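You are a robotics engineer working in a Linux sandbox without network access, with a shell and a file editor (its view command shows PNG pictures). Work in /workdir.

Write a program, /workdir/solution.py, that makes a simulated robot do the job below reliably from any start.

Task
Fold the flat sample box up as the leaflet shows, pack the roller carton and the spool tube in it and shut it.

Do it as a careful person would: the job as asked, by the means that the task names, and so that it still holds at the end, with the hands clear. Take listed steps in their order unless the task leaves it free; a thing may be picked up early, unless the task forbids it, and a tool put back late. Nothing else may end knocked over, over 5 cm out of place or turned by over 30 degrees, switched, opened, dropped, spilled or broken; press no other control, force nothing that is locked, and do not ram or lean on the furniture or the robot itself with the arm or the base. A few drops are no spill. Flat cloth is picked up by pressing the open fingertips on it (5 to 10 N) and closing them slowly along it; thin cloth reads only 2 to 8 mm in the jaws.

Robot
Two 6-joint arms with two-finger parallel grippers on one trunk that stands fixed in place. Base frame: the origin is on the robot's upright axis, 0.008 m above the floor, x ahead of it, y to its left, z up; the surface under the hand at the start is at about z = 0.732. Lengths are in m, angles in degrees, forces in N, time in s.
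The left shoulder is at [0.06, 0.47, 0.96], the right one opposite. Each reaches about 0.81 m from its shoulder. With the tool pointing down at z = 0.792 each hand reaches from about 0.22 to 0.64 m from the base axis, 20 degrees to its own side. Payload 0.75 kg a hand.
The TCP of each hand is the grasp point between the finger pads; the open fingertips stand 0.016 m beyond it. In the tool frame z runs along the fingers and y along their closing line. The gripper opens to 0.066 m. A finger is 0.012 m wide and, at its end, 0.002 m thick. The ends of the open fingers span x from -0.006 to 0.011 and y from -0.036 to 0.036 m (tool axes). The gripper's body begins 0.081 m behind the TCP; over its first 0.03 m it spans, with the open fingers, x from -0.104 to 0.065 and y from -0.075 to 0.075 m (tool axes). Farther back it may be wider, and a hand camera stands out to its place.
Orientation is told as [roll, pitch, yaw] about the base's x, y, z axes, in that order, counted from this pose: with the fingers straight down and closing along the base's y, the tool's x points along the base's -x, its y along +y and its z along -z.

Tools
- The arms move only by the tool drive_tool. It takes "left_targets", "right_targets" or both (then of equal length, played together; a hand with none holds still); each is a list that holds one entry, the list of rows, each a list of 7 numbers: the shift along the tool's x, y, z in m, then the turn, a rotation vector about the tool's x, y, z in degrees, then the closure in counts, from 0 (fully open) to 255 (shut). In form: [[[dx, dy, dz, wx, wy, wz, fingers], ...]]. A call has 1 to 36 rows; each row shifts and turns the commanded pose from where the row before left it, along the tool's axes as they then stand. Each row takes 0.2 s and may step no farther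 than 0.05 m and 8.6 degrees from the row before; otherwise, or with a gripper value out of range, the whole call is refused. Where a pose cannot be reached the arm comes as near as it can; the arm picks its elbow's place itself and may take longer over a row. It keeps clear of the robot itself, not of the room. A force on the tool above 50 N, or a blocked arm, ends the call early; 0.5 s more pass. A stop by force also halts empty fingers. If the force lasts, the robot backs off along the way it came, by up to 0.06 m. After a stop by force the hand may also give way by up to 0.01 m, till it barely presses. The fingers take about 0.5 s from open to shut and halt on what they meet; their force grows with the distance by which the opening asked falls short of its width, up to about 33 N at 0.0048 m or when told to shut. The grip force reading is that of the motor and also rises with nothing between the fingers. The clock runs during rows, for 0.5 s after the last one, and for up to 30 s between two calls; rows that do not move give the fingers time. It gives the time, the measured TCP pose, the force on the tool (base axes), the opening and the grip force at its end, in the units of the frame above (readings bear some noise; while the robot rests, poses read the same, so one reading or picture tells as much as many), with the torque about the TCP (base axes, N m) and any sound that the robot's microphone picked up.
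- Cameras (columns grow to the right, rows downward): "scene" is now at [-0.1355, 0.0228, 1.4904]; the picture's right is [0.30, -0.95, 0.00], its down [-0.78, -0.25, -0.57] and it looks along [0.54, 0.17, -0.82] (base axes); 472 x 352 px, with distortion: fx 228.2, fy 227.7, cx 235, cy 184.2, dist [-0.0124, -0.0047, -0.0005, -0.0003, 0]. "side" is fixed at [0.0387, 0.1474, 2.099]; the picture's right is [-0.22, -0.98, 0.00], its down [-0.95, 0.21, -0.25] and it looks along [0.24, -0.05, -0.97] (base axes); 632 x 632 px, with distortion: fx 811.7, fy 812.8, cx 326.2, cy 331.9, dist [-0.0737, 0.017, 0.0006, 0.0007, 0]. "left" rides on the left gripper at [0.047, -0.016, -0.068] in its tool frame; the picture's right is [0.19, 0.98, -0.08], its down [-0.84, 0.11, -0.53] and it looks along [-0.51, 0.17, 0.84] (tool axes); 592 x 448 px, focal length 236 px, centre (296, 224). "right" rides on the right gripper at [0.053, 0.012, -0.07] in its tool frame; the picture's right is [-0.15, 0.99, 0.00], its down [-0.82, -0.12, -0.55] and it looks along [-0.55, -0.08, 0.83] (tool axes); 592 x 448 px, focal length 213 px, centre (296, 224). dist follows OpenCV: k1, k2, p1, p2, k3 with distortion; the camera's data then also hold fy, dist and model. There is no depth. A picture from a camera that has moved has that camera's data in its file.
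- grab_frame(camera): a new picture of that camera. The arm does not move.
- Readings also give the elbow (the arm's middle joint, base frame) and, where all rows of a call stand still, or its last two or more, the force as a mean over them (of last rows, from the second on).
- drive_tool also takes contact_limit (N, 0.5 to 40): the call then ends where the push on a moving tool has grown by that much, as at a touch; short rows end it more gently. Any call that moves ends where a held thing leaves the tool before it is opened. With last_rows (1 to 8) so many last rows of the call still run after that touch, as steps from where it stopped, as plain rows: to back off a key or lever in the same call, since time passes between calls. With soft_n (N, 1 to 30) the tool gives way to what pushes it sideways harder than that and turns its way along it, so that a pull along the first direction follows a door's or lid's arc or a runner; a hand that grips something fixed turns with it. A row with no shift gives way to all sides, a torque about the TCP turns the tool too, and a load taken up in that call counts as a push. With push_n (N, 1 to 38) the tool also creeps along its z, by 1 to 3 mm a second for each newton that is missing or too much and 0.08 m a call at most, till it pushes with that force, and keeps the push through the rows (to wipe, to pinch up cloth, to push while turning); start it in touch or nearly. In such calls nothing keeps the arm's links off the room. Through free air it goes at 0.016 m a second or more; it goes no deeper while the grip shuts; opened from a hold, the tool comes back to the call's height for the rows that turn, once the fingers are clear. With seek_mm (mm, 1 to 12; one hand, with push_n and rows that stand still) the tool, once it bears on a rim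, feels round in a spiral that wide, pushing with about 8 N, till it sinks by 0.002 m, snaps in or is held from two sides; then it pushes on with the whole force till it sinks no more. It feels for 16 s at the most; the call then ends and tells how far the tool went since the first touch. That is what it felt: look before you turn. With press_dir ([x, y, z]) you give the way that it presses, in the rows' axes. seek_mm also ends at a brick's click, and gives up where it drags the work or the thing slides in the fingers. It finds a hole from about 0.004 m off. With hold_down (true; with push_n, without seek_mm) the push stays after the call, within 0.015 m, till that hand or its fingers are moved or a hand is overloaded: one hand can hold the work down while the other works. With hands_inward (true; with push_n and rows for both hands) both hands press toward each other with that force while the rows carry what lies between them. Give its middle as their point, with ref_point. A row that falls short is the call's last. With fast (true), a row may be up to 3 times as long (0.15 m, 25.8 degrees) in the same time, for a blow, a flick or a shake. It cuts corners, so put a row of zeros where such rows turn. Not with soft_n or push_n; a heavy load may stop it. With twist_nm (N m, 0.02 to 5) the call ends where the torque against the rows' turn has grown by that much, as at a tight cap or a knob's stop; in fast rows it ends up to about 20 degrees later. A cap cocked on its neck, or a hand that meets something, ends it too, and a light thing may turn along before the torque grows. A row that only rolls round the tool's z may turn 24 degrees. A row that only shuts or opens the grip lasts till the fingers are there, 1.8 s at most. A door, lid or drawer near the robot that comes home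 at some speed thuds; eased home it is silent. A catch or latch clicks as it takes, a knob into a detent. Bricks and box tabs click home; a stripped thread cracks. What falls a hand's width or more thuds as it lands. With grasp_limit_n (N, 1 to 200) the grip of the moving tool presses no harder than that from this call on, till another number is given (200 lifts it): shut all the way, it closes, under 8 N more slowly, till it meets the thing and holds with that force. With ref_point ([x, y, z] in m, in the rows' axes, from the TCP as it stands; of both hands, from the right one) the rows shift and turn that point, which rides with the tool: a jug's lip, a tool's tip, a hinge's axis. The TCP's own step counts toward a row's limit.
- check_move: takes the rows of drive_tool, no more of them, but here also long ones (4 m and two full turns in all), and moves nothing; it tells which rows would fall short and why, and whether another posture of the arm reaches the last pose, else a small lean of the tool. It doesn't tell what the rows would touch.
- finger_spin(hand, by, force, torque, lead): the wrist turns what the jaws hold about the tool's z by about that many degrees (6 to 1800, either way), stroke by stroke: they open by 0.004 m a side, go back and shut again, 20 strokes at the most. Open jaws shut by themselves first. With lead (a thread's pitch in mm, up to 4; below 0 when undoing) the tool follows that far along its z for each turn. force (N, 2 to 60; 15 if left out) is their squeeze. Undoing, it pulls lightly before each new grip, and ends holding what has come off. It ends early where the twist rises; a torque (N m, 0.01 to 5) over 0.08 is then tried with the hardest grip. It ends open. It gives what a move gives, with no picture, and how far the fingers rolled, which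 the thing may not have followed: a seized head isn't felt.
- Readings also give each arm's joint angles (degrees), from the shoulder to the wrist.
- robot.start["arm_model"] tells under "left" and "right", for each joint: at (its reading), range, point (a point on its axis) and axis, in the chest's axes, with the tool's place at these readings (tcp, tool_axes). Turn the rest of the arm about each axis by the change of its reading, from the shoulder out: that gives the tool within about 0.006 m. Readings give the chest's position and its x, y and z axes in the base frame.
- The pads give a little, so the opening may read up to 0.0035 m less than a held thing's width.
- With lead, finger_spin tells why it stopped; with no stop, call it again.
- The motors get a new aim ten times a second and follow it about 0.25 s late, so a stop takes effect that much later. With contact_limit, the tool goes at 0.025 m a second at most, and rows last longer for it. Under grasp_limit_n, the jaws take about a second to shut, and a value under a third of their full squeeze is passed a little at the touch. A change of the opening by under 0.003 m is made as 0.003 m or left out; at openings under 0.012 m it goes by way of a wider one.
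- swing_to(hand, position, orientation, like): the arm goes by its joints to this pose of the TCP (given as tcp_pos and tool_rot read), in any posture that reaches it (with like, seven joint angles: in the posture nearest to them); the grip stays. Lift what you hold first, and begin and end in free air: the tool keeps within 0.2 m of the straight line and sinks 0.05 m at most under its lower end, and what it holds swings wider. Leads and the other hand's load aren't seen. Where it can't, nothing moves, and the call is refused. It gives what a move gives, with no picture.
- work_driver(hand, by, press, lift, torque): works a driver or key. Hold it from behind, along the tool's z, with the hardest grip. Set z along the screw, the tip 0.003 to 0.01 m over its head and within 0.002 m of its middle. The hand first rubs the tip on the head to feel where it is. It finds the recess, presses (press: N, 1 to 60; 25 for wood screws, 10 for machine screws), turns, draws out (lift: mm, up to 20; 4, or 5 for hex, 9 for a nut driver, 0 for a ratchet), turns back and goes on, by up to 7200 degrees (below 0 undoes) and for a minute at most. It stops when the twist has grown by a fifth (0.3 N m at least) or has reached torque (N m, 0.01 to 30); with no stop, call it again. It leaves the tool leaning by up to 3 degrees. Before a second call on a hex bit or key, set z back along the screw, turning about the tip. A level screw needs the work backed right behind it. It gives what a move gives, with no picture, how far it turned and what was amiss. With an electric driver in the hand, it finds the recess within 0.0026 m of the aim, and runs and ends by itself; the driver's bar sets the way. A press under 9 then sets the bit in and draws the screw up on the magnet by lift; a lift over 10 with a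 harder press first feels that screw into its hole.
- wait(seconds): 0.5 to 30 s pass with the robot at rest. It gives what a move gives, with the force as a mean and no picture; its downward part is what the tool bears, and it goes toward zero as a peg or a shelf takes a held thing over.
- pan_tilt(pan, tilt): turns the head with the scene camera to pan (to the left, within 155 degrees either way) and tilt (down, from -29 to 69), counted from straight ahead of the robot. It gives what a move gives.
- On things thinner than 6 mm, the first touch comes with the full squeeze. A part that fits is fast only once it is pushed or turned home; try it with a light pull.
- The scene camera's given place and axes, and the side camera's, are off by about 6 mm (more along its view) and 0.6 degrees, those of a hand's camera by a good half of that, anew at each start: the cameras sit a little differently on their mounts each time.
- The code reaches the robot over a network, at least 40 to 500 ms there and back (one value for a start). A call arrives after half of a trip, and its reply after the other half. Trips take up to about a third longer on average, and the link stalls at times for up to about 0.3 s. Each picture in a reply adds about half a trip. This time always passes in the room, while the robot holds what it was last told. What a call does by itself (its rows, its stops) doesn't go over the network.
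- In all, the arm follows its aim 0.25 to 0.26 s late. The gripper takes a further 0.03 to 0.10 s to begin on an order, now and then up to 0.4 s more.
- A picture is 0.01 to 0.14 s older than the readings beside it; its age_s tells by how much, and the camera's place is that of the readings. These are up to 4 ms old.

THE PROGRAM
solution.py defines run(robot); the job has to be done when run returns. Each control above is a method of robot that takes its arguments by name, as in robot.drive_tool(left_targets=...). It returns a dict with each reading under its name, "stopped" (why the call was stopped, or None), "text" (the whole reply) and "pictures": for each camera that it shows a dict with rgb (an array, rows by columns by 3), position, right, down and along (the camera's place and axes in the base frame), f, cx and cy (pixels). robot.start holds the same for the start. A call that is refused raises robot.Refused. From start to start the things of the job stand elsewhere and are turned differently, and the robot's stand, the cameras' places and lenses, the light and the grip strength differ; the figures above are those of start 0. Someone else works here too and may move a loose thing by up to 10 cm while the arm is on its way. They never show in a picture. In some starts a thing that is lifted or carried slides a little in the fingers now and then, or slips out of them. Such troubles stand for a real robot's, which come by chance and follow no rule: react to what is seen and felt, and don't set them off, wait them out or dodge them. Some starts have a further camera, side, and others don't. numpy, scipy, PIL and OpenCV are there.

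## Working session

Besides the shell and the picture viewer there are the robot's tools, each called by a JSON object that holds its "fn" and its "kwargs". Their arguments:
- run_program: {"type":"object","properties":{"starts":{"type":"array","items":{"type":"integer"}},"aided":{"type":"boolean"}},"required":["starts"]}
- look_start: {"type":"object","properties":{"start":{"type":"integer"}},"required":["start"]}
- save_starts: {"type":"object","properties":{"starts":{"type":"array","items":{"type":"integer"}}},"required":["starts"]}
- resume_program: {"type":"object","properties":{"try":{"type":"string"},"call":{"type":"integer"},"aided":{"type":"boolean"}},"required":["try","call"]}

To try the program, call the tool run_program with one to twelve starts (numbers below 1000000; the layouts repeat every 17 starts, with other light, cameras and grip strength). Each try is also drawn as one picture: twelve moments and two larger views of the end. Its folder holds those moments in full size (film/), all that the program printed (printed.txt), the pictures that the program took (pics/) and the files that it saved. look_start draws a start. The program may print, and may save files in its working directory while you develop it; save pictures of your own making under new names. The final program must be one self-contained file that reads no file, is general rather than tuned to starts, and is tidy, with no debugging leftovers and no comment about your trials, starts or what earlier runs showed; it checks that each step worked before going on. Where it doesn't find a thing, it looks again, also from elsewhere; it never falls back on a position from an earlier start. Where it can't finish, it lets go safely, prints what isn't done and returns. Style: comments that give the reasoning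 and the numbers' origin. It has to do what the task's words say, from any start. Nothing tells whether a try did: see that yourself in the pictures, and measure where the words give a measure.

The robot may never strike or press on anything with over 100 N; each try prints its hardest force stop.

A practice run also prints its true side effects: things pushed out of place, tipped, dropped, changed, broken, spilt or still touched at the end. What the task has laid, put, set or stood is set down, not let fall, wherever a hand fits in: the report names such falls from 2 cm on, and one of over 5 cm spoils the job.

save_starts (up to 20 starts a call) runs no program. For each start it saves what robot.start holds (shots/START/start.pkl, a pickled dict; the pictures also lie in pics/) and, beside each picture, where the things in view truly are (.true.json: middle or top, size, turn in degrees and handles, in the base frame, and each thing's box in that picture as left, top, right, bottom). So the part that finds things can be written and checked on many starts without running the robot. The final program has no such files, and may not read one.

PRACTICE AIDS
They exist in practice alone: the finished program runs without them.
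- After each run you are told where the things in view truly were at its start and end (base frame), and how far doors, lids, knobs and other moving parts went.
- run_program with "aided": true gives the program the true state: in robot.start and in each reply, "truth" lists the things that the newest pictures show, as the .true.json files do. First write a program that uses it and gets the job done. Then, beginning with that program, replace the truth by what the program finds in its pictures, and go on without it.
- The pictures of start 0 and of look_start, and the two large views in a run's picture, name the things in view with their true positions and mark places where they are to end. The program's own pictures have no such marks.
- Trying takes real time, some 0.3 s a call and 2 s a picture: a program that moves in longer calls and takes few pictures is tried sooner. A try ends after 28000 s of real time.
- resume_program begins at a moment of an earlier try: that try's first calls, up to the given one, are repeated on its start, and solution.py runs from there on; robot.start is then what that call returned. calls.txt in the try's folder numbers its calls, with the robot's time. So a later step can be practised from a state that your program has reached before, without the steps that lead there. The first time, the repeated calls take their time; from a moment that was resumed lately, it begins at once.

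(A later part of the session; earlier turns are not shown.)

```bash
cd /workdir && cat src/f_fold.py
```

```text
# ---------------------------------------------------------------- folding

SIDES = ((1, "+"), (-1, "-"))
FLIPS = (1, -1)          # the two ways round in which a hand can take the same hold
KEEPS = 0.58             # the share of a bend that a crease keeps, when it is held for some seconds
# How far ahead the box lies: the far side is in reach only when the box is near, and the hand
# clears the robot's deck at the near side only when the box is far.
NEAR, MIDWAY, FAR = 0.32, 0.355, 0.385
OVERBEND = 130           # a crease goes no farther than 135 degrees


def press(newtons):
    return (0, 0, -newtons)


def carried(pose, here, there):
    """The pose of a hand that goes with the box from one place to another."""
    turn = rz(there[2] - here[2])
    return Pose([*there[:2], 0] + turn @ (pose.tip - [*here[:2], 0]), turn @ pose.axes, pose.opening, turn @ pose.push)


class Folder(Surveyor):
    """The leaflet's steps. Each goes by the crease angles as last seen, so it can be tried again."""

    def __init__(self, robot):
        super().__init__(robot)
        self.aside = 0.0

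    def require(self, **least):
        for crease, degrees in least.items():
            if self.est.angle(crease) < degrees:
                raise Stuck(f"the {crease} stays at {self.est.angle(crease):.0f} degrees")

    def rolled(self):
        return self.est.angle("top") + self.est.angle("inner")

    def shape(self, place=None, **degrees):
        """The panels' frames as they are, but for these creases and, if given, the box's place."""
        angles = {**self.est.angles(), **{c: a * DEG for c, a in degrees.items()}}
        x, y, yaw = self.place() if place is None else place
        return folded(angles, np.array([x, y, self.bench() + CARD / 2]), rz(yaw))

    def raised_sides(self):
        """Those that are steep enough for a finger to get under them."""
        return [side for side in ("side+", "side-") if self.est.angle(side) > 27]

    def station(self, x):
        """Where the box is worked on: between the shoulders, this far ahead."""
        return np.array([x, self.aside, 0])

    def choose_station(self):
        """Square before the robot, or as little aside as keeps the blank 20 mm off the leaflet."""
        def room(aside):
            return min(from_solid(self.obstacles["leaflet"], placed(EDGE_POINT, (FAR, aside, 0), self.bench())).min(), 0.02)
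        self.aside = max(np.arange(-8, 9) * 0.005, key=lambda aside: room(aside) - abs(aside) / 4)

    def pinch(self, hand, pose):
        self.move(0.05, rest=4, grasp_limit_n=HARD, **{hand: [pose, pose.but(opening=SHUT)]})
        if not 0.8 * MM < self.est.opening[hand] < CARD + 3 * MM:
            raise Stuck("the fingers have missed the card")

    def slide(self, hand, place):
        """Takes the box, which this hand has by a side, to (x, y, yaw). That side is lifted a
        little, as the soft arm would trail far behind if it pressed the card on the bench."""
        here, pose = self.place(), self.aim(hand).but()
        if not np.allclose(place, here):
            way = [carried(pose, here, at).but(2 * MM * EZ) for at in np.linspace(here, place, 5)]
            self.move(0.06, rest=1, **{hand: way + [carried(pose, here, place)]})
            self.est.x[self.est.at["place"]] = place
            self.est.loosen_box()

    def bring(self, place, slack=1.0):
        """Fetches the box to (x, y, yaw) by a side, unless it is about there."""
        for _ in range(3):
            if (abs(wrap(place - self.place())) < slack * np.array([0.008, 0.011, 3 * DEG])).all():
                return
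            for hand in HANDS:
                if self.aim(hand).push.any():
                    self.withdraw(hand, 0.07)
            angles = {side: self.est.angle(side) for side in self.raised_sides()}
            hand, _, goal = self.take_side(angles, HANDS, place)
            self.slide(hand, goal)
            self.withdraw(hand, opening=0.04)
            for side, angle in angles.items():
                self.est.expect(side, angle, 3)
            self.inspect(hand)

    def best_place(self, x, options, path_of, touched, dislike=None, holding=(), trouble=0.0):
        """Where, near the station x, a step has the most room. The box may stay where it is if
        that adds less risk than the trouble of moving it."""
        here, least = self.place(), 1e9

        def ease(place, start=self.station(x)):
            nonlocal least
            self.est.x[self.est.at["place"]] = place
            card = card_points(self.est.frames())
            gaps = [from_solid(planes, card).min() for planes in self.obstacles.values()]
            gaps.append(0.035 - self.off_bench(card[CARD_PANEL == 0]).max())
            cost = 3 * np.linalg.norm((place - start) * [1, 1, 0.25]) + np.exp(-np.array(gaps) / (6 * MM)).sum()
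            cost += self.safest(options, path_of, touched, [carried(p, here, place) for p in holding], dislike,
                                least + trouble + 0.01 - cost)[1]
            least = min(least, cost)
            return -cost
        place, best = climb(ease, self.station(x), [0.012, 0.012, 4 * DEG], 1)
        return here if ease(here, here) > best - trouble else place

    def arrange(self, what, x, options, path_of, touched, dislike=None):
        """Chooses a way of doing a step, after moving the box if that is worth it."""
        options = list(options)
        if self.raised_sides() and self.safest(options, path_of, touched, (), dislike, 0.5)[0] is None:
            self.bring(self.best_place(x, options, path_of, touched, dislike, trouble=0.4))
        return self.choose(what, options, path_of, touched, (), dislike)

    def bear_down(self, hand, pose, newtons):
        self.move(0.05, **{hand: [pose.but(5 * MM * EZ)] + [pose.but(push=press(k * newtons)) for k in (0, 0.3, 0.6, 1)]})

    def lever(self, x, width_mm, *choices):
        """One stroke at a panel that lies too flat for a finger to get under it. One finger pins
        the panel next to it, the other squeezes its cut edge, and the hand tilts inward, so no
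        net force shoves the light blank. Each choice names the creases between the fingers."""
        inset = 60 - width_mm

        def slope(creases):
            return sum(map(self.est.angle, creases))

        def span(creases):
            return (inset + width_mm * math.cos(slope(creases) * DEG) - 2) * MM

        def pose(creases, flip, along, lean, tilt, width, height=0):
            parent, at, out, _ = PANELS[creases[0]]
            hinge = np.cross(out, EZ)
            axes = rot(tilt * DEG * hinge) @ rot(lean * DEG * out) @ aimed(-EZ, flip * out)
            height += 1.5 + 5 * abs(math.sin(lean * DEG))
            return on_panel(self.est.frames()[parent], at / MM - inset * out + along * hinge + height * EZ,
                            axes, width, -flip)

        def path(_, top, creases, *hold):
            return [(pose(creases, *hold, tilt, OPEN if tilt < 0 else span(creases)),
                     self.shape(**{c: (slope(creases) + max(tilt, 0)) / len(creases) for c in creases}))
                    for tilt in (-3, top / 2, top)]

        def dislike(hand, top, creases, flip, along, lean):
            return ((46 - top) / 30 + abs(along) / 500 + abs(lean) / (40 if slope(creases) < 8 else 200)
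                    + 0.2 * (hand != self.busy))
        hand, top, *hold = self.arrange(
            "lever up the " + choices[0][-1], x,
            itertools.product(HANDS, (46, 40, 32), choices, FLIPS, (-50, -25, 0, 25, 50), (0, -10, 10, -20, 20)),
            path, ("bottom", PANELS[choices[0][0]][0], *sum(choices, ())), dislike)
        creases = hold[0]
        angle = slope(creases)
        self.take_turn(hand)
        self.travel(hand, pose(*hold, -3, OPEN, 18 + width_mm * math.sin(angle * DEG)))
        self.look(hand)
        self.bear_down(hand, pose(*hold, -3, OPEN), 22)
        strokes = [pose(*hold, tilt, span(creases) - tilt * 0.12 * MM).but(opening=SHUT, push=press(22))
                   for tilt in [-3] * 6 + list(np.linspace(-3, top, 5))]
        self.move(0.05, rest=8, grasp_limit_n=11, **{hand: strokes})
        self.move(0.05, grasp_limit_n=HARD, **{hand: pose(*hold, top, OPEN, 5)})
        self.withdraw(hand)
        for crease in creases:
            self.est.expect(crease, 0.62 * ((angle + top + 5) / len(creases) - 13), 8)
        self.inspect(hand, 0.5 * PANELS[creases[0]][1][1] / MM)

    def take_side(self, sides, hands, goal, bend=90, partners=(), places=(-40, -20, 0, 20, 40), height=16, **later):
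        """Squeezes a half-raised side upright between the fingers, in a way that leaves room to
        bend it on, to slide the box to the goal, and for the later crease angles there. Gives
        the hand, its pose for any angle of the side, and how far it can take the box."""
        def pose(side, flip, along, lean, angle, opening=SHUT, place=None):
            _, at, out, _ = PANELS[side]
            return on_panel(self.shape(place, **{side: angle})[side], at / MM + height * out + along * EY,
                            rz(lean * DEG) @ aimed(-out, flip * EZ), opening)

        def astride(side, *hold):
            outward = 0.024 * math.cos(self.est.angle(side) * DEG)
            return pose(side, *hold, 90, 0.024 + 1.8 * outward).but(
                self.est.box_pose()[1] @ PANELS[side][2] * outward - 0.6 * outward * EZ)

        def path(_, share, side, *hold):
            stops = [(here, 90), (here, bend), (here + share * miss / 2, 90)]
            return ([(astride(side, *hold), self.shape())]
                    + [(pose(side, *hold, angle, CARD, at), self.shape(at, **{side: angle})) for at, angle in stops]
                    + [(pose(side, *hold, 90, CARD, here + share * miss), self.shape(here + share * miss, **{side: 90}, **later))])

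        def dislike(hand, share, side, flip, along, lean):
            return 1.5 * (1 - share) + abs(along) / 300 + abs(lean) / 300 + 0.2 * (hand != self.busy)
        here, miss = self.place(), wrap(goal - self.place())
        hand, share, *hold = self.choose(
            "take a side", itertools.product(hands, (1, 0.6, 0.3), sides, FLIPS, places, (0, -10, 10, -20, 20, -30, 30, -45, 45)),
            path, ("bottom", *sides), partners, dislike)
        self.take_turn(hand)
        self.travel(hand, astride(*hold).but((71 - height) * MM * EZ))
        self.look(hand)
        self.move(0.05, **{hand: astride(*hold)})
        self.move(0.025, rest=3, **{hand: pose(*hold, 90)})
        self.est.expect(hold[0], 88, 6)
        if not 0.8 * MM < self.est.opening[hand] < 10 * MM:
            raise Stuck("the fingers have missed a side")
        return hand, functools.partial(pose, *hold), here + share * miss

    def raise_side(self, to_do):
        """Levers up a side, whichever has more room, until it can be pinched and overbent. The
        first is done where the blank lies; from then on it is a handle to move the blank by."""
        for _ in range(8):
            low = [side for side in ("side+", "side-") if self.est.angle(side) < 62]
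            if len(low) < to_do:
                return
            side = max(low, key=self.est.angle)
            x, next_x = (NEAR, FAR) if side == "side+" else (FAR, NEAR)
            if side not in self.raised_sides():
                self.lever(x, 48.2, *[(s,) for s in low if s == side or self.est.angle(side) < 8])
                continue
            hand, pose, goal = self.take_side([side], HANDS, self.station(next_x if len(low) > 1 else MIDWAY), OVERBEND)
            self.move(0.05, **{hand: [pose(110), pose(OVERBEND)]})
            self.call("wait", seconds=7)
            self.move(0.05, **{hand: [pose(110), pose(90)]})
            self.slide(hand, goal)
            self.est.expect(side, KEEPS * OVERBEND, 8)
            self.withdraw(hand, opening=0.045)
            self.inspect(hand)
        raise Stuck("a side does not stay up")

    def hold_down(self, hand, places, newtons, work):
        """Stands both open fingertips on the flat card, at one of these places along its middle,
        clear of the path on which the other hand is to work."""
        def pose(y, yaw, lean):
            return on_panel(self.est.frames()["bottom"], (0, y, 1.5 + 5 * abs(math.sin(lean * DEG))),
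                            rz(yaw * DEG) @ ry(lean * DEG) @ DOWN, 0.04)
        flat = [n for n in NAMES if all(frames[n][0][2, 2] > 0.98 for _, frames in work)]
        work = [work[0], work[len(work) // 2], work[-1]]
        _, *hold = self.choose(
            "hold the box down", itertools.product([hand], places, range(0, 360, 15), (0, -15, 15, -25, 25, -35, 35)),
            lambda _, *hold: [(pose(*hold), frames) for _, frames in work], flat, [p for p, _ in work],
            lambda _, y, yaw, lean: abs(lean) / 300 + places.index(y) / 10)
        down = pose(*hold)
        self.take_turn(hand)
        self.travel(hand, down.but(-0.06 * down.axes[:, 2]))
        self.look(hand)
        self.bear_down(hand, pose(*hold), newtons)

    def bend(self, hand, panel, grips, degrees, stands, x, *holding):
        """Pinches a free panel by its faces and turns it about its crease. Each grip is a point
        of the flat blank (mm) and the heading in which the fingers come to it. To gain room,
        the hand may also move a crease below: a stand gives its first and last angle."""
        def shape(stand, share):
            spans = {**stand, panel: (None, degrees)}
            return self.shape(**{c: b + (1 - share) * ((a or self.est.angle(c)) - b) for c, (a, b) in spans.items()})

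        def pose(flip, grip, frames, opening=SHUT):
            return on_panel(frames[panel], (*grip[:2], 0), aimed(rz(grip[2] * DEG) @ EX, flip * EZ), opening)

        def astride(flip, grip, stand, back):
            axes = pose(flip, grip, shape(stand, 0)).axes
            return Pose(pose(flip, grip, self.shape()).tip - back * axes[:, 2], axes, 0.03)

        def path(_, flip, grip, stand):
            shapes = [shape(stand, share) for share in np.linspace(0, 1, 6)]
            return [(astride(flip, grip, stand, 0.04), self.shape())] + [(pose(flip, grip, s, CARD), s) for s in shapes]

        def dislike(_, flip, grip, stand):
            return 0.08 * stands.index(stand)
        options, holder = list(itertools.product([hand], FLIPS, grips, stands)), other(hand)
        way = self.arrange("bend the " + panel, x, options, path, (panel,), dislike)
        if self.aim(holder).push.any():
            if self.safest(options, path, (panel,), [self.aim(holder)], dislike, self.risk(hand, path(*way), (panel,)) + 0.7)[0] is None:
                self.withdraw(holder, 0.07)
        if not self.aim(holder).push.any():
            self.hold_down(holder, *holding, path(*way))
        _, *hold, stand = self.choose("bend the " + panel, options, path, (panel,), [self.aim(holder)], dislike)
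        self.travel(hand, astride(*hold, stand, 0.04))
        self.look(hand)
        self.move(0.05, **{hand: astride(*hold, stand, 0)})
        self.pinch(hand, pose(*hold, shape(stand, 0)))
        self.move(0.06, **{hand: [pose(*hold, shape(stand, share)) for share in np.linspace(0, 1, 13)[1:]]})
        self.est.expect(panel, KEEPS * degrees, 8)
        self.call("wait", seconds=6)
        eased = {c: (b, a or self.est.angle(c)) for c, (a, b) in stand.items()}
        eased[panel] = (degrees, KEEPS * degrees + 3)
        self.move(0.06, **{hand: [pose(*hold, self.shape(**{c: a + k * (b - a) for c, (a, b) in eased.items()}))
                                  for k in np.linspace(0.2, 1, 5)]})
        self.withdraw(hand, opening=0.024)
        self.inspect(hand, 0.6 * PANELS[panel][1][1] / MM)
        self.require(**{panel: KEEPS * degrees - 18})

    def fold_ears(self, end):
        hand, way, places = ("left", 1, (-190, -220)) if end == "front" else ("right", -1, (150, 140))
        self.bring(self.station(MIDWAY), 3)
        for s, tag in SIDES:
            grips = [(s * 116, way * 105, (s > 0) * 180 + s * way * slant) for slant in (-10, 0, 15, 30)]
            stands = [{}, {"side" + tag: (85, 85)}, {"side" + tag: (95, 88)}]
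            if self.est.angle(end + " ear" + tag) < KEEPS * OVERBEND - 18:
                self.bend(hand, end + " ear" + tag, grips, OVERBEND, stands, MIDWAY, places, 12)
        self.withdraw(other(hand))

    def raise_front(self):
        """One finger gets under the inner wall's edge and walks the whole front up."""
        hand, edge = "left", PANELS["inner"][3][:, 1].max() / MM - 3
        for _ in range(3):
            if self.est.angle("front") + self.rolled() < 14:
                self.lever(MIDWAY, 53, ("top", "inner"))

        def shape(wall, roll, tilt):
            return self.shape(front=wall, top=roll / 2, inner=roll / 2)

        def pose(flip, heading, wall, roll, tilt):
            R, t = folded({"front": wall * DEG, "top": roll * DEG / 2, "inner": roll * DEG / 2})["inner"]
            # Until the panel is steeper than the finger, its edge rides on the finger's face.
            slope = max(wall + roll, 90 - tilt) * DEG
            rim = R @ [0, edge, -1.5] + t / MM
            point = rim - min(14, (rim[2] - 0.5) / math.sin(slope)) * rx(slope) @ EY
            axes = rz(heading * DEG) @ rx(-tilt * DEG) @ aimed(-EZ, flip * EY)
            frame = self.est.frames()["bottom"]
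            push = R[:, 2] * min(wall / 8, 2.5 + 3.5 * (wall + roll > 125)) - R[:, 1] * max(3 - wall / 15, 0)
            return on_panel(frame, point, axes, 0.026, flip).but(push=frame[0] @ push)

        def first():
            return self.est.angle("front"), self.rolled(), 45
        stages = [(10, 22, 45), (20, 28, 45), (35, 32, 45), (50, 32, 45), (65, 32, 40), (80, 32, 35), (90, 35, 30),
                  (90, 50, 25), (90, 70, 20), (90, 85, 15)]

        def work(_, *grip):
            return [(pose(*grip, *s), shape(*s)) for s in [first()] + stages[1::2]]
        _, *grip = self.arrange(
            "raise the front wall", MIDWAY, itertools.product([hand], FLIPS, (0, -20, 20)), work,
            ("bottom", "front", "top", "inner", "front ear+", "front ear-"), lambda _, flip, heading: abs(heading) / 100)
        self.hold_down("right", (-25, -35, -45), 25, work(hand, *grip))
        outward = self.est.box_pose()[1][:, 1]
        self.travel(hand, pose(*grip, *first()).but(0.025 * outward + 0.02 * EZ))
        self.look(*HANDS)
        self.move(0.03, **{hand: [pose(*grip, *first()).but(k * outward) for k in (0.022, 0)]})
        path = [pose(*grip, wall, max(roll, self.rolled()), tilt) for wall, roll, tilt in stages if wall > self.est.angle("front")]
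        for crease, angle in (("front", 48), ("top", 20), ("inner", 20)):
            self.est.expect(crease, angle, 8)
        self.move(0.05, rest=15, **{hand: path})
        self.move(0.06, **{hand: [p.but() for p in path[::-1][:8]]})
        self.withdraw(hand)
        self.withdraw("right", 0.07)
        self.take_turn(hand)
        self.inspect(hand, 40)
        self.require(front=30)

    def raise_back(self):
        """A push would fold the lid's crease, the weaker one. So the flap is pulled up and over,
        and the pull keeps the lid straight."""
        hand = "right"
        for _ in range(3):
            if self.est.angle("flap") + self.est.angle("back") < 18:
                self.lever(FAR, 39.7, ("flap",))

        def shape(back, lid, flap):
            return self.shape(back=back, lid=lid, flap=flap)

        def pose(flip, slant, back, lid, flap, pull=0, opening=SHUT):
            frames = shape(back, lid, flap)
            return on_panel(frames["flap"], (1.2 * slant, -278, 0), aimed(rz(slant * DEG) @ EY, flip * EZ),
                            opening).but(push=-pull * frames["lid"][0][:, 1])

        def astride(*grip):
            back, lid, flap = map(self.est.angle, ("back", "lid", "flap"))
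            steep = pose(*grip, back, lid, max(flap, 48 - back - lid), 0, 0.028)
            return Pose(pose(*grip, back, lid, flap).tip, steep.axes, 0.028).but(0.008 * grip[0] * steep.axes[:, 1])
        rise = [(0, 3, 48, 0), (5, 12, 38, 2), (15, 18, 28, 5), (30, 18, 20, 7), (45, 18, 15, 7), (60, 18, 10, 7),
                (75, 16, 5, 7), (92, 14, 3, 7)]
        fall = [(80, 12, 5, 2), (68, 10, 8, 0), (56, 8, 12, 0)]
        _, *grip = self.arrange(
            "raise the back", FAR, itertools.product([hand], FLIPS, (0, -10, -20, -30, -40)),
            lambda _, *grip: [(astride(*grip), self.shape())] + [(pose(*grip, *s), shape(*s[:3])) for s in rise + fall],
            ("lid", "flap"), lambda _, flip, slant: abs(slant) / 200)
        self.hold_down("left", (-10, 10), 28, [(pose(*grip, *s), shape(*s[:3])) for s in rise])
        self.travel(hand, astride(*grip).but(-0.04 * astride(*grip).axes[:, 2]))
        self.look(*HANDS)
        self.move(0.04, **{hand: astride(*grip)})
        self.pinch(hand, pose(*grip, *rise[0]))
        for crease, angle in (("back", 44), ("lid", 6), ("flap", 15)):
            self.est.expect(crease, angle, 8)
        self.move(0.06, **{hand: [pose(*grip, *s) for s in rise]})
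        for _, tag in SIDES:
            self.est.expect("back ear" + tag, 85, 4)
        self.call("wait", seconds=20)
        self.move(0.06, **{hand: [pose(*grip, *s) for s in fall]})
        self.withdraw(hand, opening=0.03)
        self.inspect(hand, -150)
        self.require(back=25)

    def fold_wings(self):
        """Wings and flap are bent only a little past square: their spring holds the lid shut."""
        jobs = [("wing" + tag, [(s * 106, y, 90 + s * slant) for slant in (25, 35, 45, 60) for y in (-228, -205)],
                 [{}, {"back": (None, 55)}]) for s, tag in SIDES]
        jobs.append(("flap", [(1.1 * slant, -280, 90 + slant) for slant in (0, -20, -30, -40, -50)],
                     [{"back": (None, a)} for a in (50, 40, 30, 20, 12)]))
        for panel, grips, stands in jobs:
            if self.est.angle(panel) < KEEPS * 103 - 18:
                self.bend("right", panel, grips, 103, stands, FAR, (10, 25), 28)
        self.withdraw("left", 0.08)
        self.bring(np.array([FAR, 0, -5 * DEG]), 2.5)

    def on_inner_wall(self, wall, roll, axes, opening, finger, x=0):
        """One fingertip on the outside of the inner wall, 13 mm short of its edge, with the
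        front wall at one angle and the two creases above it at another, taken together."""
        R, t = folded({"front": wall * DEG, "top": roll * DEG / 2, "inner": roll * DEG / 2})["inner"]
        point = R @ [x, 163, -1.5] + t / MM
        push = R[:, 2] * (1.5 + roll / 20) if roll <= 90 else (0, (roll - 90) / 25, -8)
        frame = self.est.frames()["bottom"]
        return on_panel(frame, point, axes, opening, finger).but(push=frame[0] @ push)

    def roll_front(self):
        """While a side leans outward, its ear sticks up and jams the inner wall. So the right
        hand holds the far side upright, and the left one's spare finger pushes the near side in."""
        hand, x = "left", -47

        def pose(flip, wall, roll, heading, dip, lean, opening):
            """One finger on the inner wall; the other lies toward this heading, and dips."""
            closing = rz(heading * DEG) @ ry(dip * DEG) @ EX
            along = rot(lean * DEG * closing) @ rz(heading * DEG) @ ry(dip * DEG) @ -EZ
            if opening is None:
                opening = (86 + x) / math.cos(dip * DEG) * MM
            return self.on_inner_wall(wall, roll, aimed(along, flip * closing), opening, -flip, x)

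        def stages():
            wall, roll = self.est.angle("front"), min(self.rolled(), 135)
            later = [(88, 60, 180, 25, 15, OPEN), (88, 72, 180, 25, 10, OPEN), (88, 80, 180, 25, 10, None),
                     (88, 80, 180, 25, 10, None), (88, 100, 180, 20, 5, None), (88, 120, 180, 12, 0, None),
                     (88, 135, 180, 5, 0, None), (88, 135, 180, 0, 0, OPEN), (88, 135, 150, -4, 0, OPEN),
                     (88, 135, 120, -8, 0, OPEN), (88, 135, 90, -12, 0, OPEN), (90, 135, 90, -12, 0, 0.042),
                     (90, 150, 90, -12, 0, 0.036)]
            return [(wall - 8, roll - 8, 180, 25, 20, OPEN)] + [
                (w + r - max(r, roll), max(r, roll), *rest)
                for w, r, *rest in [((wall + 88) / 2, (roll + 60) / 2, 180, 25, 20, OPEN)] + later]

        def work(_, flip):
            return [(pose(flip, *s), self.shape(front=s[0], top=s[1] / 2, inner=s[1] / 2)) for s in stages()[::2]]
        options = list(itertools.product([hand], FLIPS))
        touched = ("bottom", "front", "top", "inner", "front ear+", "front ear-", "side-")
        _, hold, _ = self.take_side(["side+"], ["right"], self.best_place(FAR, options, work, touched), 90,
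                                    [pose(1, *stages()[-1])], (-40, -20))
        self.slide("right", self.best_place(FAR, options, work, touched, holding=[self.aim("right")]))
        self.move(0.05, right=hold(89).but(push=press(14)))
        _, flip = self.choose("roll the front wall", options, work, touched, [self.aim("right")])
        self.travel(hand, pose(flip, *stages()[0]).but(0.02 * EZ))
        self.look("right", hand)
        path = [pose(flip, *s) for s in stages()]
        for crease, angle in (("front", 50), ("top", 53), ("inner", 53)):
            self.est.expect(crease, angle, 8)
        self.move(0.04, **{hand: path})
        # The hand leans, so that the squeeze lifts the inner wall's tabs over the bottom to their slots.
        home = pose(flip, 90, 180, 90, -12, 0, 0.017)
        self.sounds.clear()
        self.move(0.02, rest=2, **{hand: home.but(opening=SHUT, push=press(3))})
        self.move(0.02, right=hold(91).but(push=press(14)))
        for grip, newtons in ((12, 15), (12, 30), (12, 45), (8, 45), (5, 30)):
            self.move(0.02, rest=3, grasp_limit_n=grip, **{hand: home.but(opening=SHUT, push=press(newtons))})
        if "click" in "".join(self.sounds):
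            for crease in ("front", "top", "inner", "side+", "side-", "front ear+", "front ear-"):
                self.est.expect(crease, 89.5, 6 if crease == "front" else 2)
        self.withdraw(hand, 0.06, 0.03)
        self.withdraw("right", 0.06, 0.03)
        self.take_turn(hand)
        self.inspect(hand, 30)
        self.require(front=80)

    def lock_front(self):
        """Rolls the wall over, and then presses its top so that the tabs are fully home."""
        if self.est.angle("front") < 80:
            self.bring(self.station(MIDWAY), 4)
            self.roll_front()

        def pose(_, flip, lean):
            return on_panel(self.est.frames()["bottom"], (0, 70.8, 50), rx(lean * DEG) @ aimed(-EZ, flip * EX), 0.05)
        self.take_turn("left")
        way = self.choose("press the front wall", itertools.product(["left"], FLIPS, (0, -10)),
                          lambda *way: [(pose(*way), self.shape())], NAMES, dislike=lambda _, flip, lean: -lean / 50)
        self.travel("left", pose(*way).but(0.03 * EZ))
        self.look("left")
        self.move(0.03, rest=10, left=[pose(*way).but(push=press(newtons)) for newtons in (0, 15, 35)])
        self.withdraw("left")
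        for crease in ("front", "top", "inner", "side+", "side-", "front ear+", "front ear-"):
            self.est.expect(crease, 89.5, 2)
```

```bash
cd /workdir && cat src/a_geom.py src/c_motion.py
```

```text
import contextlib
import functools
import itertools
import math
import re

import cv2
import numpy as np
from scipy.ndimage import map_coordinates
from scipy.spatial import ConvexHull
from scipy.spatial.transform import Rotation

MM = 0.001
DEG = math.pi / 180
EX, EY, EZ = np.eye(3)
HANDS = ("left", "right")


# ---------------------------------------------------------------- rotations

def unit(v):
    v = np.asarray(v, float)
    return v / np.linalg.norm(v, axis=-1, keepdims=True)


def rot(v):
    return cv2.Rodrigues(np.asarray(v, float))[0]


def rotvec(R):
    return Rotation.from_matrix(R).as_rotvec()


def rx(a):
    return rot([a, 0, 0])


def ry(a):
    return rot([0, a, 0])


def rz(a):
    return rot([0, 0, a])


def aimed(along, closing):
    """Tool axes from the way that the fingers point and the way that they close."""
    x = unit(np.cross(closing, along))
    return np.column_stack([x, np.cross(unit(along), x), unit(along)])


def wrap(a):
    return (a + math.pi) % (2 * math.pi) - math.pi


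# ---------------------------------------------------------------- the robot

# Link lengths and shoulders are those of robot.start["arm_model"].
UPPER_ARM, FOREARM, WRIST_TO_TCP = 0.3059, 0.3, 0.1997
TIP = 0.016                  # the fingertips' distance beyond the TCP
SHOULDER = {"left": np.array([0.06, 0.47, 0.96]), "right": np.array([0.06, -0.47, 0.96])}
DOWN = np.diag([-1.0, 1.0, -1.0])


def forward(hand, q):
    """Fingertip position, tool axes, joint axes and points on them. The joints are waist,
    upper arm from upright, elbow from straight, forearm roll, wrist bend and tool roll."""
    waist = rz(q[0])
    fore = waist @ ry(q[1] + q[2])
    shoulder = SHOULDER[hand]
    elbow = shoulder + UPPER_ARM * (waist @ ry(q[1]))[:, 2]
    wrist = elbow + FOREARM * fore[:, 2]
    rolled = fore @ rz(q[3])
    R = rolled @ ry(q[4]) @ rz(q[5])
    axes = np.array([EZ, waist[:, 1], waist[:, 1], fore[:, 2], rolled[:, 1], R[:, 2]])
    points = np.array([shoulder, shoulder, elbow, wrist, wrist, wrist])
    return wrist + (WRIST_TO_TCP + TIP) * R[:, 2], R, axes, points


def inverse(hand, tip, R):
    """The elbow-up joints for a fingertip pose; out of reach, the arm is stretched."""
    w = tip - (WRIST_TO_TCP + TIP) * R[:, 2] - SHOULDER[hand]
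    d = min(np.linalg.norm(w), UPPER_ARM + FOREARM - 1e-6)
    waist = math.atan2(w[1], w[0])
    lean = math.atan2(math.hypot(w[0], w[1]), w[2])
    upper = lean - math.acos((UPPER_ARM ** 2 + d * d - FOREARM ** 2) / (2 * UPPER_ARM * d))
    fore = lean + math.acos((FOREARM ** 2 + d * d - UPPER_ARM ** 2) / (2 * FOREARM * d))
    M = (rz(waist) @ ry(fore)).T @ R
    return np.array([waist, upper, fore - upper, math.atan2(M[1, 2], M[0, 2]),
                     math.acos(np.clip(M[2, 2], -1, 1)), math.atan2(M[2, 1], -M[2, 0])])


def jacobian(hand, q):
    tip, _, axes, points = forward(hand, q)
    return np.vstack([np.cross(axes, tip - points).T, axes.T])


def weight_torques(hand, q):
    """Each joint's load from the arm's own weight, about 1 at a usual reach. The masses (kg)
    are those of a light arm; only their pattern matters, as the give is fitted."""
    _, R, axes, points = forward(hand, q)
    shoulder, elbow, wrist = points[1:4]
    masses = [(0.8, 0.3 * shoulder + 0.7 * elbow, 2), (0.75, (elbow + wrist) / 2, 3),
              (0.9, wrist + 0.095 * R[:, 2] - 0.011 * R[:, 0], 6)]
    torques = np.zeros(6)
    for mass, middle, joints in masses:
        torques[:joints] += 9.81 * mass * np.cross(middle - points, axes)[:joints, 2]
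    return torques / [1, 6, 3, 1, 1, 0.2]


def solid(corners):
    """A convex body as its half spaces."""
    return np.unique(ConvexHull(corners).equations.round(6), axis=0)


def brick(x, y, z):
    return np.array([[a, b, c] for a in x for b in y for c in z]) * MM


def finger_end(side, opening):
    """The corners of a finger's last 30 mm, fitted to its outline in the hands' own cameras."""
    corners = np.vstack([brick((-1.8, 8.6), (0, side * 1.3), (0,)),
                         brick((-10.3, 15), (side * 2.2, side * 13.9), (-30,))])
    return corners + [0, side * opening / 2, 0]


def hand_parts(opening):
    """Corners of the hand's convex parts, from the fingertips in tool axes, as measured in
    pictures of one hand taken by the other: two tapered fingers and their roots, the rail, the
    housing on -x, the camera bracket on +x, and the wrist."""
    parts = []
    for side in (1, -1):
        place = np.array([0, side * opening / 2, 0])
        knee = brick((-17, 23), (side * 3.5, side * 21), (-50,)) + place
        root = brick((-24, 30), (side * 5, side * 24), (-58, -92)) + place
        parts += [np.vstack([finger_end(side, opening), knee]), np.vstack([knee, root])]
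    return parts + [brick((-27, 30), (-76, 76), (-92, -127)),
                    brick((-105, -25), (-23, 23), (-105, -155)),
                    brick((25, 66), (-12, 12), (-92, -112)),
                    brick((-30, 30), (-36, 36), (-125, -240))]


# ---------------------------------------------------------------- the blank

CARD = 0.003


def both(half):
    return half + [(-x, y) for x, y in half[::-1]]


def cut_blank():
    """The panels: parent, a point of the crease, the way out from it, and the outline, in mm
    from the middle of the bottom. Measured on stacked pictures of the flat blank. The rolled
    front wall lies toward +y, the lid toward -y; "+" and "-" name the two sides along x."""
    panels = {
        "bottom": (None, (0, 0), (0, 0), both([(86.5, -74.1), (86.5, 74.1)])),
        "front": ("bottom", (0, 74.1), (0, 1),
                  both([(86.5, 74.1), (88, 80), (88, 122.4), (84, 122.4)])),
        "top": ("front", (0, 122.4), (0, 1), both([(84, 122.4), (83.6, 129)])),
        "inner": ("top", (0, 129), (0, 1), both([(83.6, 129), (80.7, 175.3), (65, 175.3),
                                                 (63, 178.3), (32, 178.3), (30, 175.3)])),
        "back": ("bottom", (0, -74.1), (0, -1),
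                 both([(81.7, -122.4), (86.5, -122.4), (86.5, -74.1)])),
        "lid": ("back", (0, -122.4), (0, -1), both([(76.5, -260.3), (81.7, -260.3), (81.7, -253.3),
                                                    (81.7, -129.5), (81.7, -122.4)])),
        "flap": ("lid", (0, -260.3), (0, -1), both([(65, -300), (76.5, -260.3)])),
    }
    for s, tag in ((1, "+"), (-1, "-")):
        def side(outline):
            return [(s * x, y) for x, y in outline][::s]
        panels["side" + tag] = ("bottom", (s * 86.5, 0), (s, 0), side(
            [(86.5, -71), (133, -71), (134.7, -71), (134.7, 71), (133, 71), (86.5, 71)]))
        panels["front ear" + tag] = ("side" + tag, (s * 111.5, 71), (0, 1), side(
            [(90, 71), (133, 71), (133, 111), (123, 131), (90, 131)]))
        panels["back ear" + tag] = ("side" + tag, (s * 111.5, -71), (0, -1), side(
            [(90, -126.3), (123, -126.3), (133, -107), (133, -71), (90, -71)]))
        panels["wing" + tag] = ("lid", (s * 81.7, -191.3), (s, 0), side(
            [(81.7, -253.3), (122, -239), (122, -173.5), (114, -159), (106, -147), (98, -138),
             (90, -131.5), (81.7, -129.5)]))
    return {name: (parent, np.array([*at, 0]) * MM, np.array([*out, 0.0]), np.array(outline) * MM)
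            for name, (parent, at, out, outline) in panels.items()}


PANELS = cut_blank()
NAMES = list(PANELS)
CREASES = NAMES[1:]
SLOTS = [np.array([(x, 65.3), (x, 70), (x + 37, 70), (x + 37, 65.3)]) * MM for x in (-66, 29)]


def hangs_on(panel, crease):
    while panel is not None and panel != crease:
        panel = PANELS[panel][0]
    return panel is not None


HANGS = np.array([[hangs_on(p, c) for c in CREASES] for p in NAMES])


def folded(angles, origin=np.zeros(3), axes=np.eye(3)):
    """For each panel, (R, t) that takes a point of the flat blank to its place at these
    crease angles (radians, by name)."""
    frames = {"bottom": (axes, origin)}
    for name in CREASES:
        parent, at, out, _ = PANELS[name]
        R, t = frames[parent]
        turn = rot(np.array([out[1], -out[0], 0]) * angles.get(name, 0.0))
        frames[name] = (R @ turn, t + R @ (at - turn @ at))
    return frames


def panel_map():
    """The flat blank as a picture of panel numbers, 2 px a mm, with the origin at (300, 640)."""
    picture = np.full((1040, 600), 255, np.uint8)
    shapes = [(i, PANELS[n][3]) for i, n in enumerate(NAMES)] + [(255, slot) for slot in SLOTS]
    for number, outline in shapes:
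        cv2.fillPoly(picture, [np.round(outline * 2000 + [300, 640]).astype(np.int32)], number)
    return picture


PANEL_MAP = panel_map()


def panel_at(x, y):
    column = np.clip(np.nan_to_num(x) * 2000 + 300.5, 0, 599).astype(int)
    row = np.clip(np.nan_to_num(y) * 2000 + 640.5, 0, 1039).astype(int)
    return PANEL_MAP[row, column]


def edge_samples():
    """Points every 3 mm along all outlines: place, outward normal, panel, and the number of
    the crease that they lie on (-1 on a cut edge)."""
    rows = []
    shapes = [(i, PANELS[n][3]) for i, n in enumerate(NAMES) if i] + [(0, s) for s in SLOTS]
    for number, outline in shapes:
        for a, b in zip(outline, np.roll(outline, -1, 0)):
            count = int(np.linalg.norm(b - a) / (3 * MM) + 0.4)
            along = unit(b - a)
            out = np.array([along[1], -along[0]])
            for k in range(count):
                p = a + (b - a) * (k + 0.5) / count
                other = int(panel_at(*(p + 1.0 * MM * out)))
                crease = -1 if other in (255, number) else max(other, number) - 1
                rows.append([*p, 0, *out, 0, number, crease])
    rows = np.array(rows)
    return rows[:, :3], rows[:, 3:6], rows[:, 6].astype(int), rows[:, 7].astype(int)


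EDGE_POINT, EDGE_NORMAL, EDGE_PANEL, EDGE_CREASE = edge_samples()


# ---------------------------------------------------------------- moving

OPEN, SHUT = 0.066, 0.0
HARD = 200               # the grip limit that lifts the limit


class Stuck(Exception):
    """A step that cannot be done, or that has failed."""


class Cramped(Stuck):
    """A move for which there is no room."""


class Pose:
    """Where a hand's fingertips are to be, their opening (None: as before), and the force in N
    with which they are to bear on what they touch."""

    def __init__(self, tip, axes, opening=None, push=(0, 0, 0)):
        self.tip, self.axes = np.array(tip, float), axes
        self.opening, self.push = opening, np.array(push, float)

    def but(self, shift=(0, 0, 0), opening=None, push=(0, 0, 0)):
        return Pose(self.tip + shift, self.axes, self.opening if opening is None else opening, push)

    def toward(self, other, share):
        return Pose(self.tip + share * (other.tip - self.tip),
                    self.axes @ rot(share * rotvec(self.axes.T @ other.axes)),
                    self.opening + share * (other.opening - self.opening),
                    self.push + share * (other.push - self.push))


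def on_panel(frame, point, axes, opening, finger=0):
    """The pose that puts the middle of one finger's end (+1 or -1; 0: midway between the two)
    at a point of a panel. Point (mm) and tool axes are given as on the flat blank."""
    R, t = frame
    middle = np.array([3.4 * MM, finger * opening / 2, 0])
    return Pose(t + R @ (np.array(point) * MM - axes @ middle), R @ axes, opening)


class Arm:
    """Turns wanted joint angles into commands. A joint with friction stays behind its command
    by a fixed angle, on the side that it came from, so the command is given that much lead."""

    # From readings against commands: the droop and the friction both grow with a joint's load.
    DROOP = np.array([0, 0.87, 0.35, 0.3, 0.3, 0]) * DEG
    LAG = np.array([0.06, 0, 0, 0.1, 0.22, 0.12]) * DEG
    LAG_BY_LOAD = np.array([0, 0.55, 0.35, 0, 0, 0]) * DEG
    STIFFNESS = np.array([130, 450, 400, 40, 100, 20.0])          # N m a radian, from pressing

    def __init__(self, hand, q, pose):
        self.hand, self.aim = hand, pose
        self.restart(q)

    def restart(self, q):
        """A stop makes the measured pose the command, from which the arm then sinks a little."""
        self.wanted, self.lost = q, True
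        self.way = np.clip(3 * weight_torques(self.hand, q), -1, 1) * (self.DROOP > 0)
        self.command = q + self.lead(q)

    def lead(self, q):
        load = weight_torques(self.hand, q)
        return (self.LAG + self.LAG_BY_LOAD * abs(load)) * self.way - self.DROOP * load

    def row(self, q, pose):
        """The drive row that leads to these joint readings."""
        self.way = np.clip(self.way + wrap(q - self.wanted) / (0.1 * DEG), -1, 1)
        p0, R0 = forward(self.hand, self.command)[:2]
        self.aim, self.wanted = pose, q
        self.command = q + self.lead(q) + jacobian(self.hand, q)[:3].T @ pose.push / self.STIFFNESS
        p1, R1 = forward(self.hand, self.command)[:2]
        shift, turn = (p1 - TIP * R1[:, 2]) - (p0 - TIP * R0[:, 2]), rotvec(R0.T @ R1)
        # What a row cannot hold is left to the next one.
        excess = max(np.linalg.norm(shift) / 0.049, np.linalg.norm(turn) / (8.5 * DEG))
        if excess > 1:
            shift, turn = shift / excess, turn / excess
            self.command = inverse(self.hand, p0 + shift + TIP * R0 @ (rot(turn)[:, 2] - EZ), R0 @ rot(turn))
        counts = round(255 * (1 - min(max(pose.opening / OPEN, 0), 1)))
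        return [*map(float, shift @ R0), *map(float, turn / DEG), counts]


class Rig:
    """The robot together with the estimate: moves in true coordinates and takes pictures."""

    def __init__(self, robot):
        self.robot, self.sounds = robot, []
        self.est = Estimate(robot.start)
        self.arms = {h: Arm(h, self.est.joints[h], Pose(*self.est.hand_pose(h), OPEN)) for h in HANDS}

    def call(self, tool, **arguments):
        reply = getattr(self.robot, tool)(**arguments)
        if "left_tcp_pos" in reply:
            self.sounds.append(reply.get("heard") or "")
            self.est.take_readings(reply)
        return reply

    def aim(self, hand):
        return self.arms[hand].aim

    def tip(self, hand):
        return self.est.hand_pose(hand)[0]

    def swing(self, hand, pose):
        """Goes by the joints, which also makes the commanded pose known exactly."""
        arm = self.arms[hand]
        q = self.est.joints_for(hand, pose.tip, pose.axes)
        tip, R = forward(hand, q)[:2]
        s = 1 if hand == "right" else -1
        like = np.array([s * q[0], q[1], 0, q[2], s * q[3], q[4], s * q[5]]) / DEG + [0, -11.3, 0, 11.3, 0, 0, 0]
        self.call("swing_to", hand=hand, position=(tip - TIP * R[:, 2]).tolist(), like=like.tolist(),
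                  orientation=Rotation.from_matrix(R @ DOWN).as_euler("xyz", degrees=True).tolist())
        arm.way = np.sign(wrap(q - arm.wanted))
        arm.aim, arm.wanted, arm.command = pose.but(opening=arm.aim.opening), q, q
        arm.lost = False

    def move(self, speed=0.1, rest=0, **paths):
        """Leads each named hand through its poses (one, or a list), the hands in step, at this
        speed in m/s; then rests for so many rows."""
        options = {k: paths.pop(k) for k in list(paths) if k not in HANDS}
        paths = {h: p if isinstance(p, list) else [p] for h, p in paths.items()}
        steps = {h: [] for h in paths}
        now = {h: self.aim(h) for h in paths}
        for k in range(max(map(len, paths.values()))):
            goal = {h: p[min(k, len(p) - 1)] for h, p in paths.items()}
            goal = {h: Pose(g.tip, g.axes, now[h].opening if g.opening is None else g.opening, g.push)
                    for h, g in goal.items()}
            count = math.ceil(max(max(np.linalg.norm(goal[h].tip - now[h].tip) / (0.2 * speed),
                                      np.linalg.norm(rotvec(now[h].axes.T @ goal[h].axes))
                                      / min(5.5 * DEG, speed * 2), 0.5) for h in paths))
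            for h in paths:
                if now[h].opening == SHUT < goal[h].opening:
                    now[h] = now[h].but(opening=self.est.opening[h], push=now[h].push)
                steps[h] += [now[h].toward(goal[h], (i + 1) / count) for i in range(count)]
            now = goal
        self.drive({h: s + s[-1:] * rest for h, s in steps.items()}, **options)

    def drive(self, steps, go_on=6, **options):
        """Plays the steps. The robot also stops when card that both fingers touched gives way;
        that is gone on from so many times."""
        while any(steps.values()):
            rows = {h + "_targets": [[self.arms[h].row(self.est.joints_for(h, p.tip, p.axes), p) for p in s[:36]]]
                    for h, s in steps.items()}
            stopped, done = self.call("drive_tool", **rows, **options)["stopped"], 36
            if stopped:
                for hand in HANDS:
                    self.arms[hand].restart(self.est.joints[hand])
                row, go_on = re.search(r"row (\d+).*held thing", stopped), go_on - 1
                if not row or go_on < 0:
                    for hand in steps:
                        self.arms[hand].aim = Pose(*self.est.hand_pose(hand), self.aim(hand).opening)
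                    raise Stuck(stopped)
                count, done = max(map(len, steps.values())), max(int(row[1]) - 2, 0)
                steps = {h: steps.get(h, [self.aim(h)] * count) for h in HANDS}
            steps = {h: s[done:] for h, s in steps.items()}

    def picture(self, camera):
        pic = Picture(camera, self.call("grab_frame", camera=camera)["pictures"][camera])
        self.est.attach(pic)
        return pic
```

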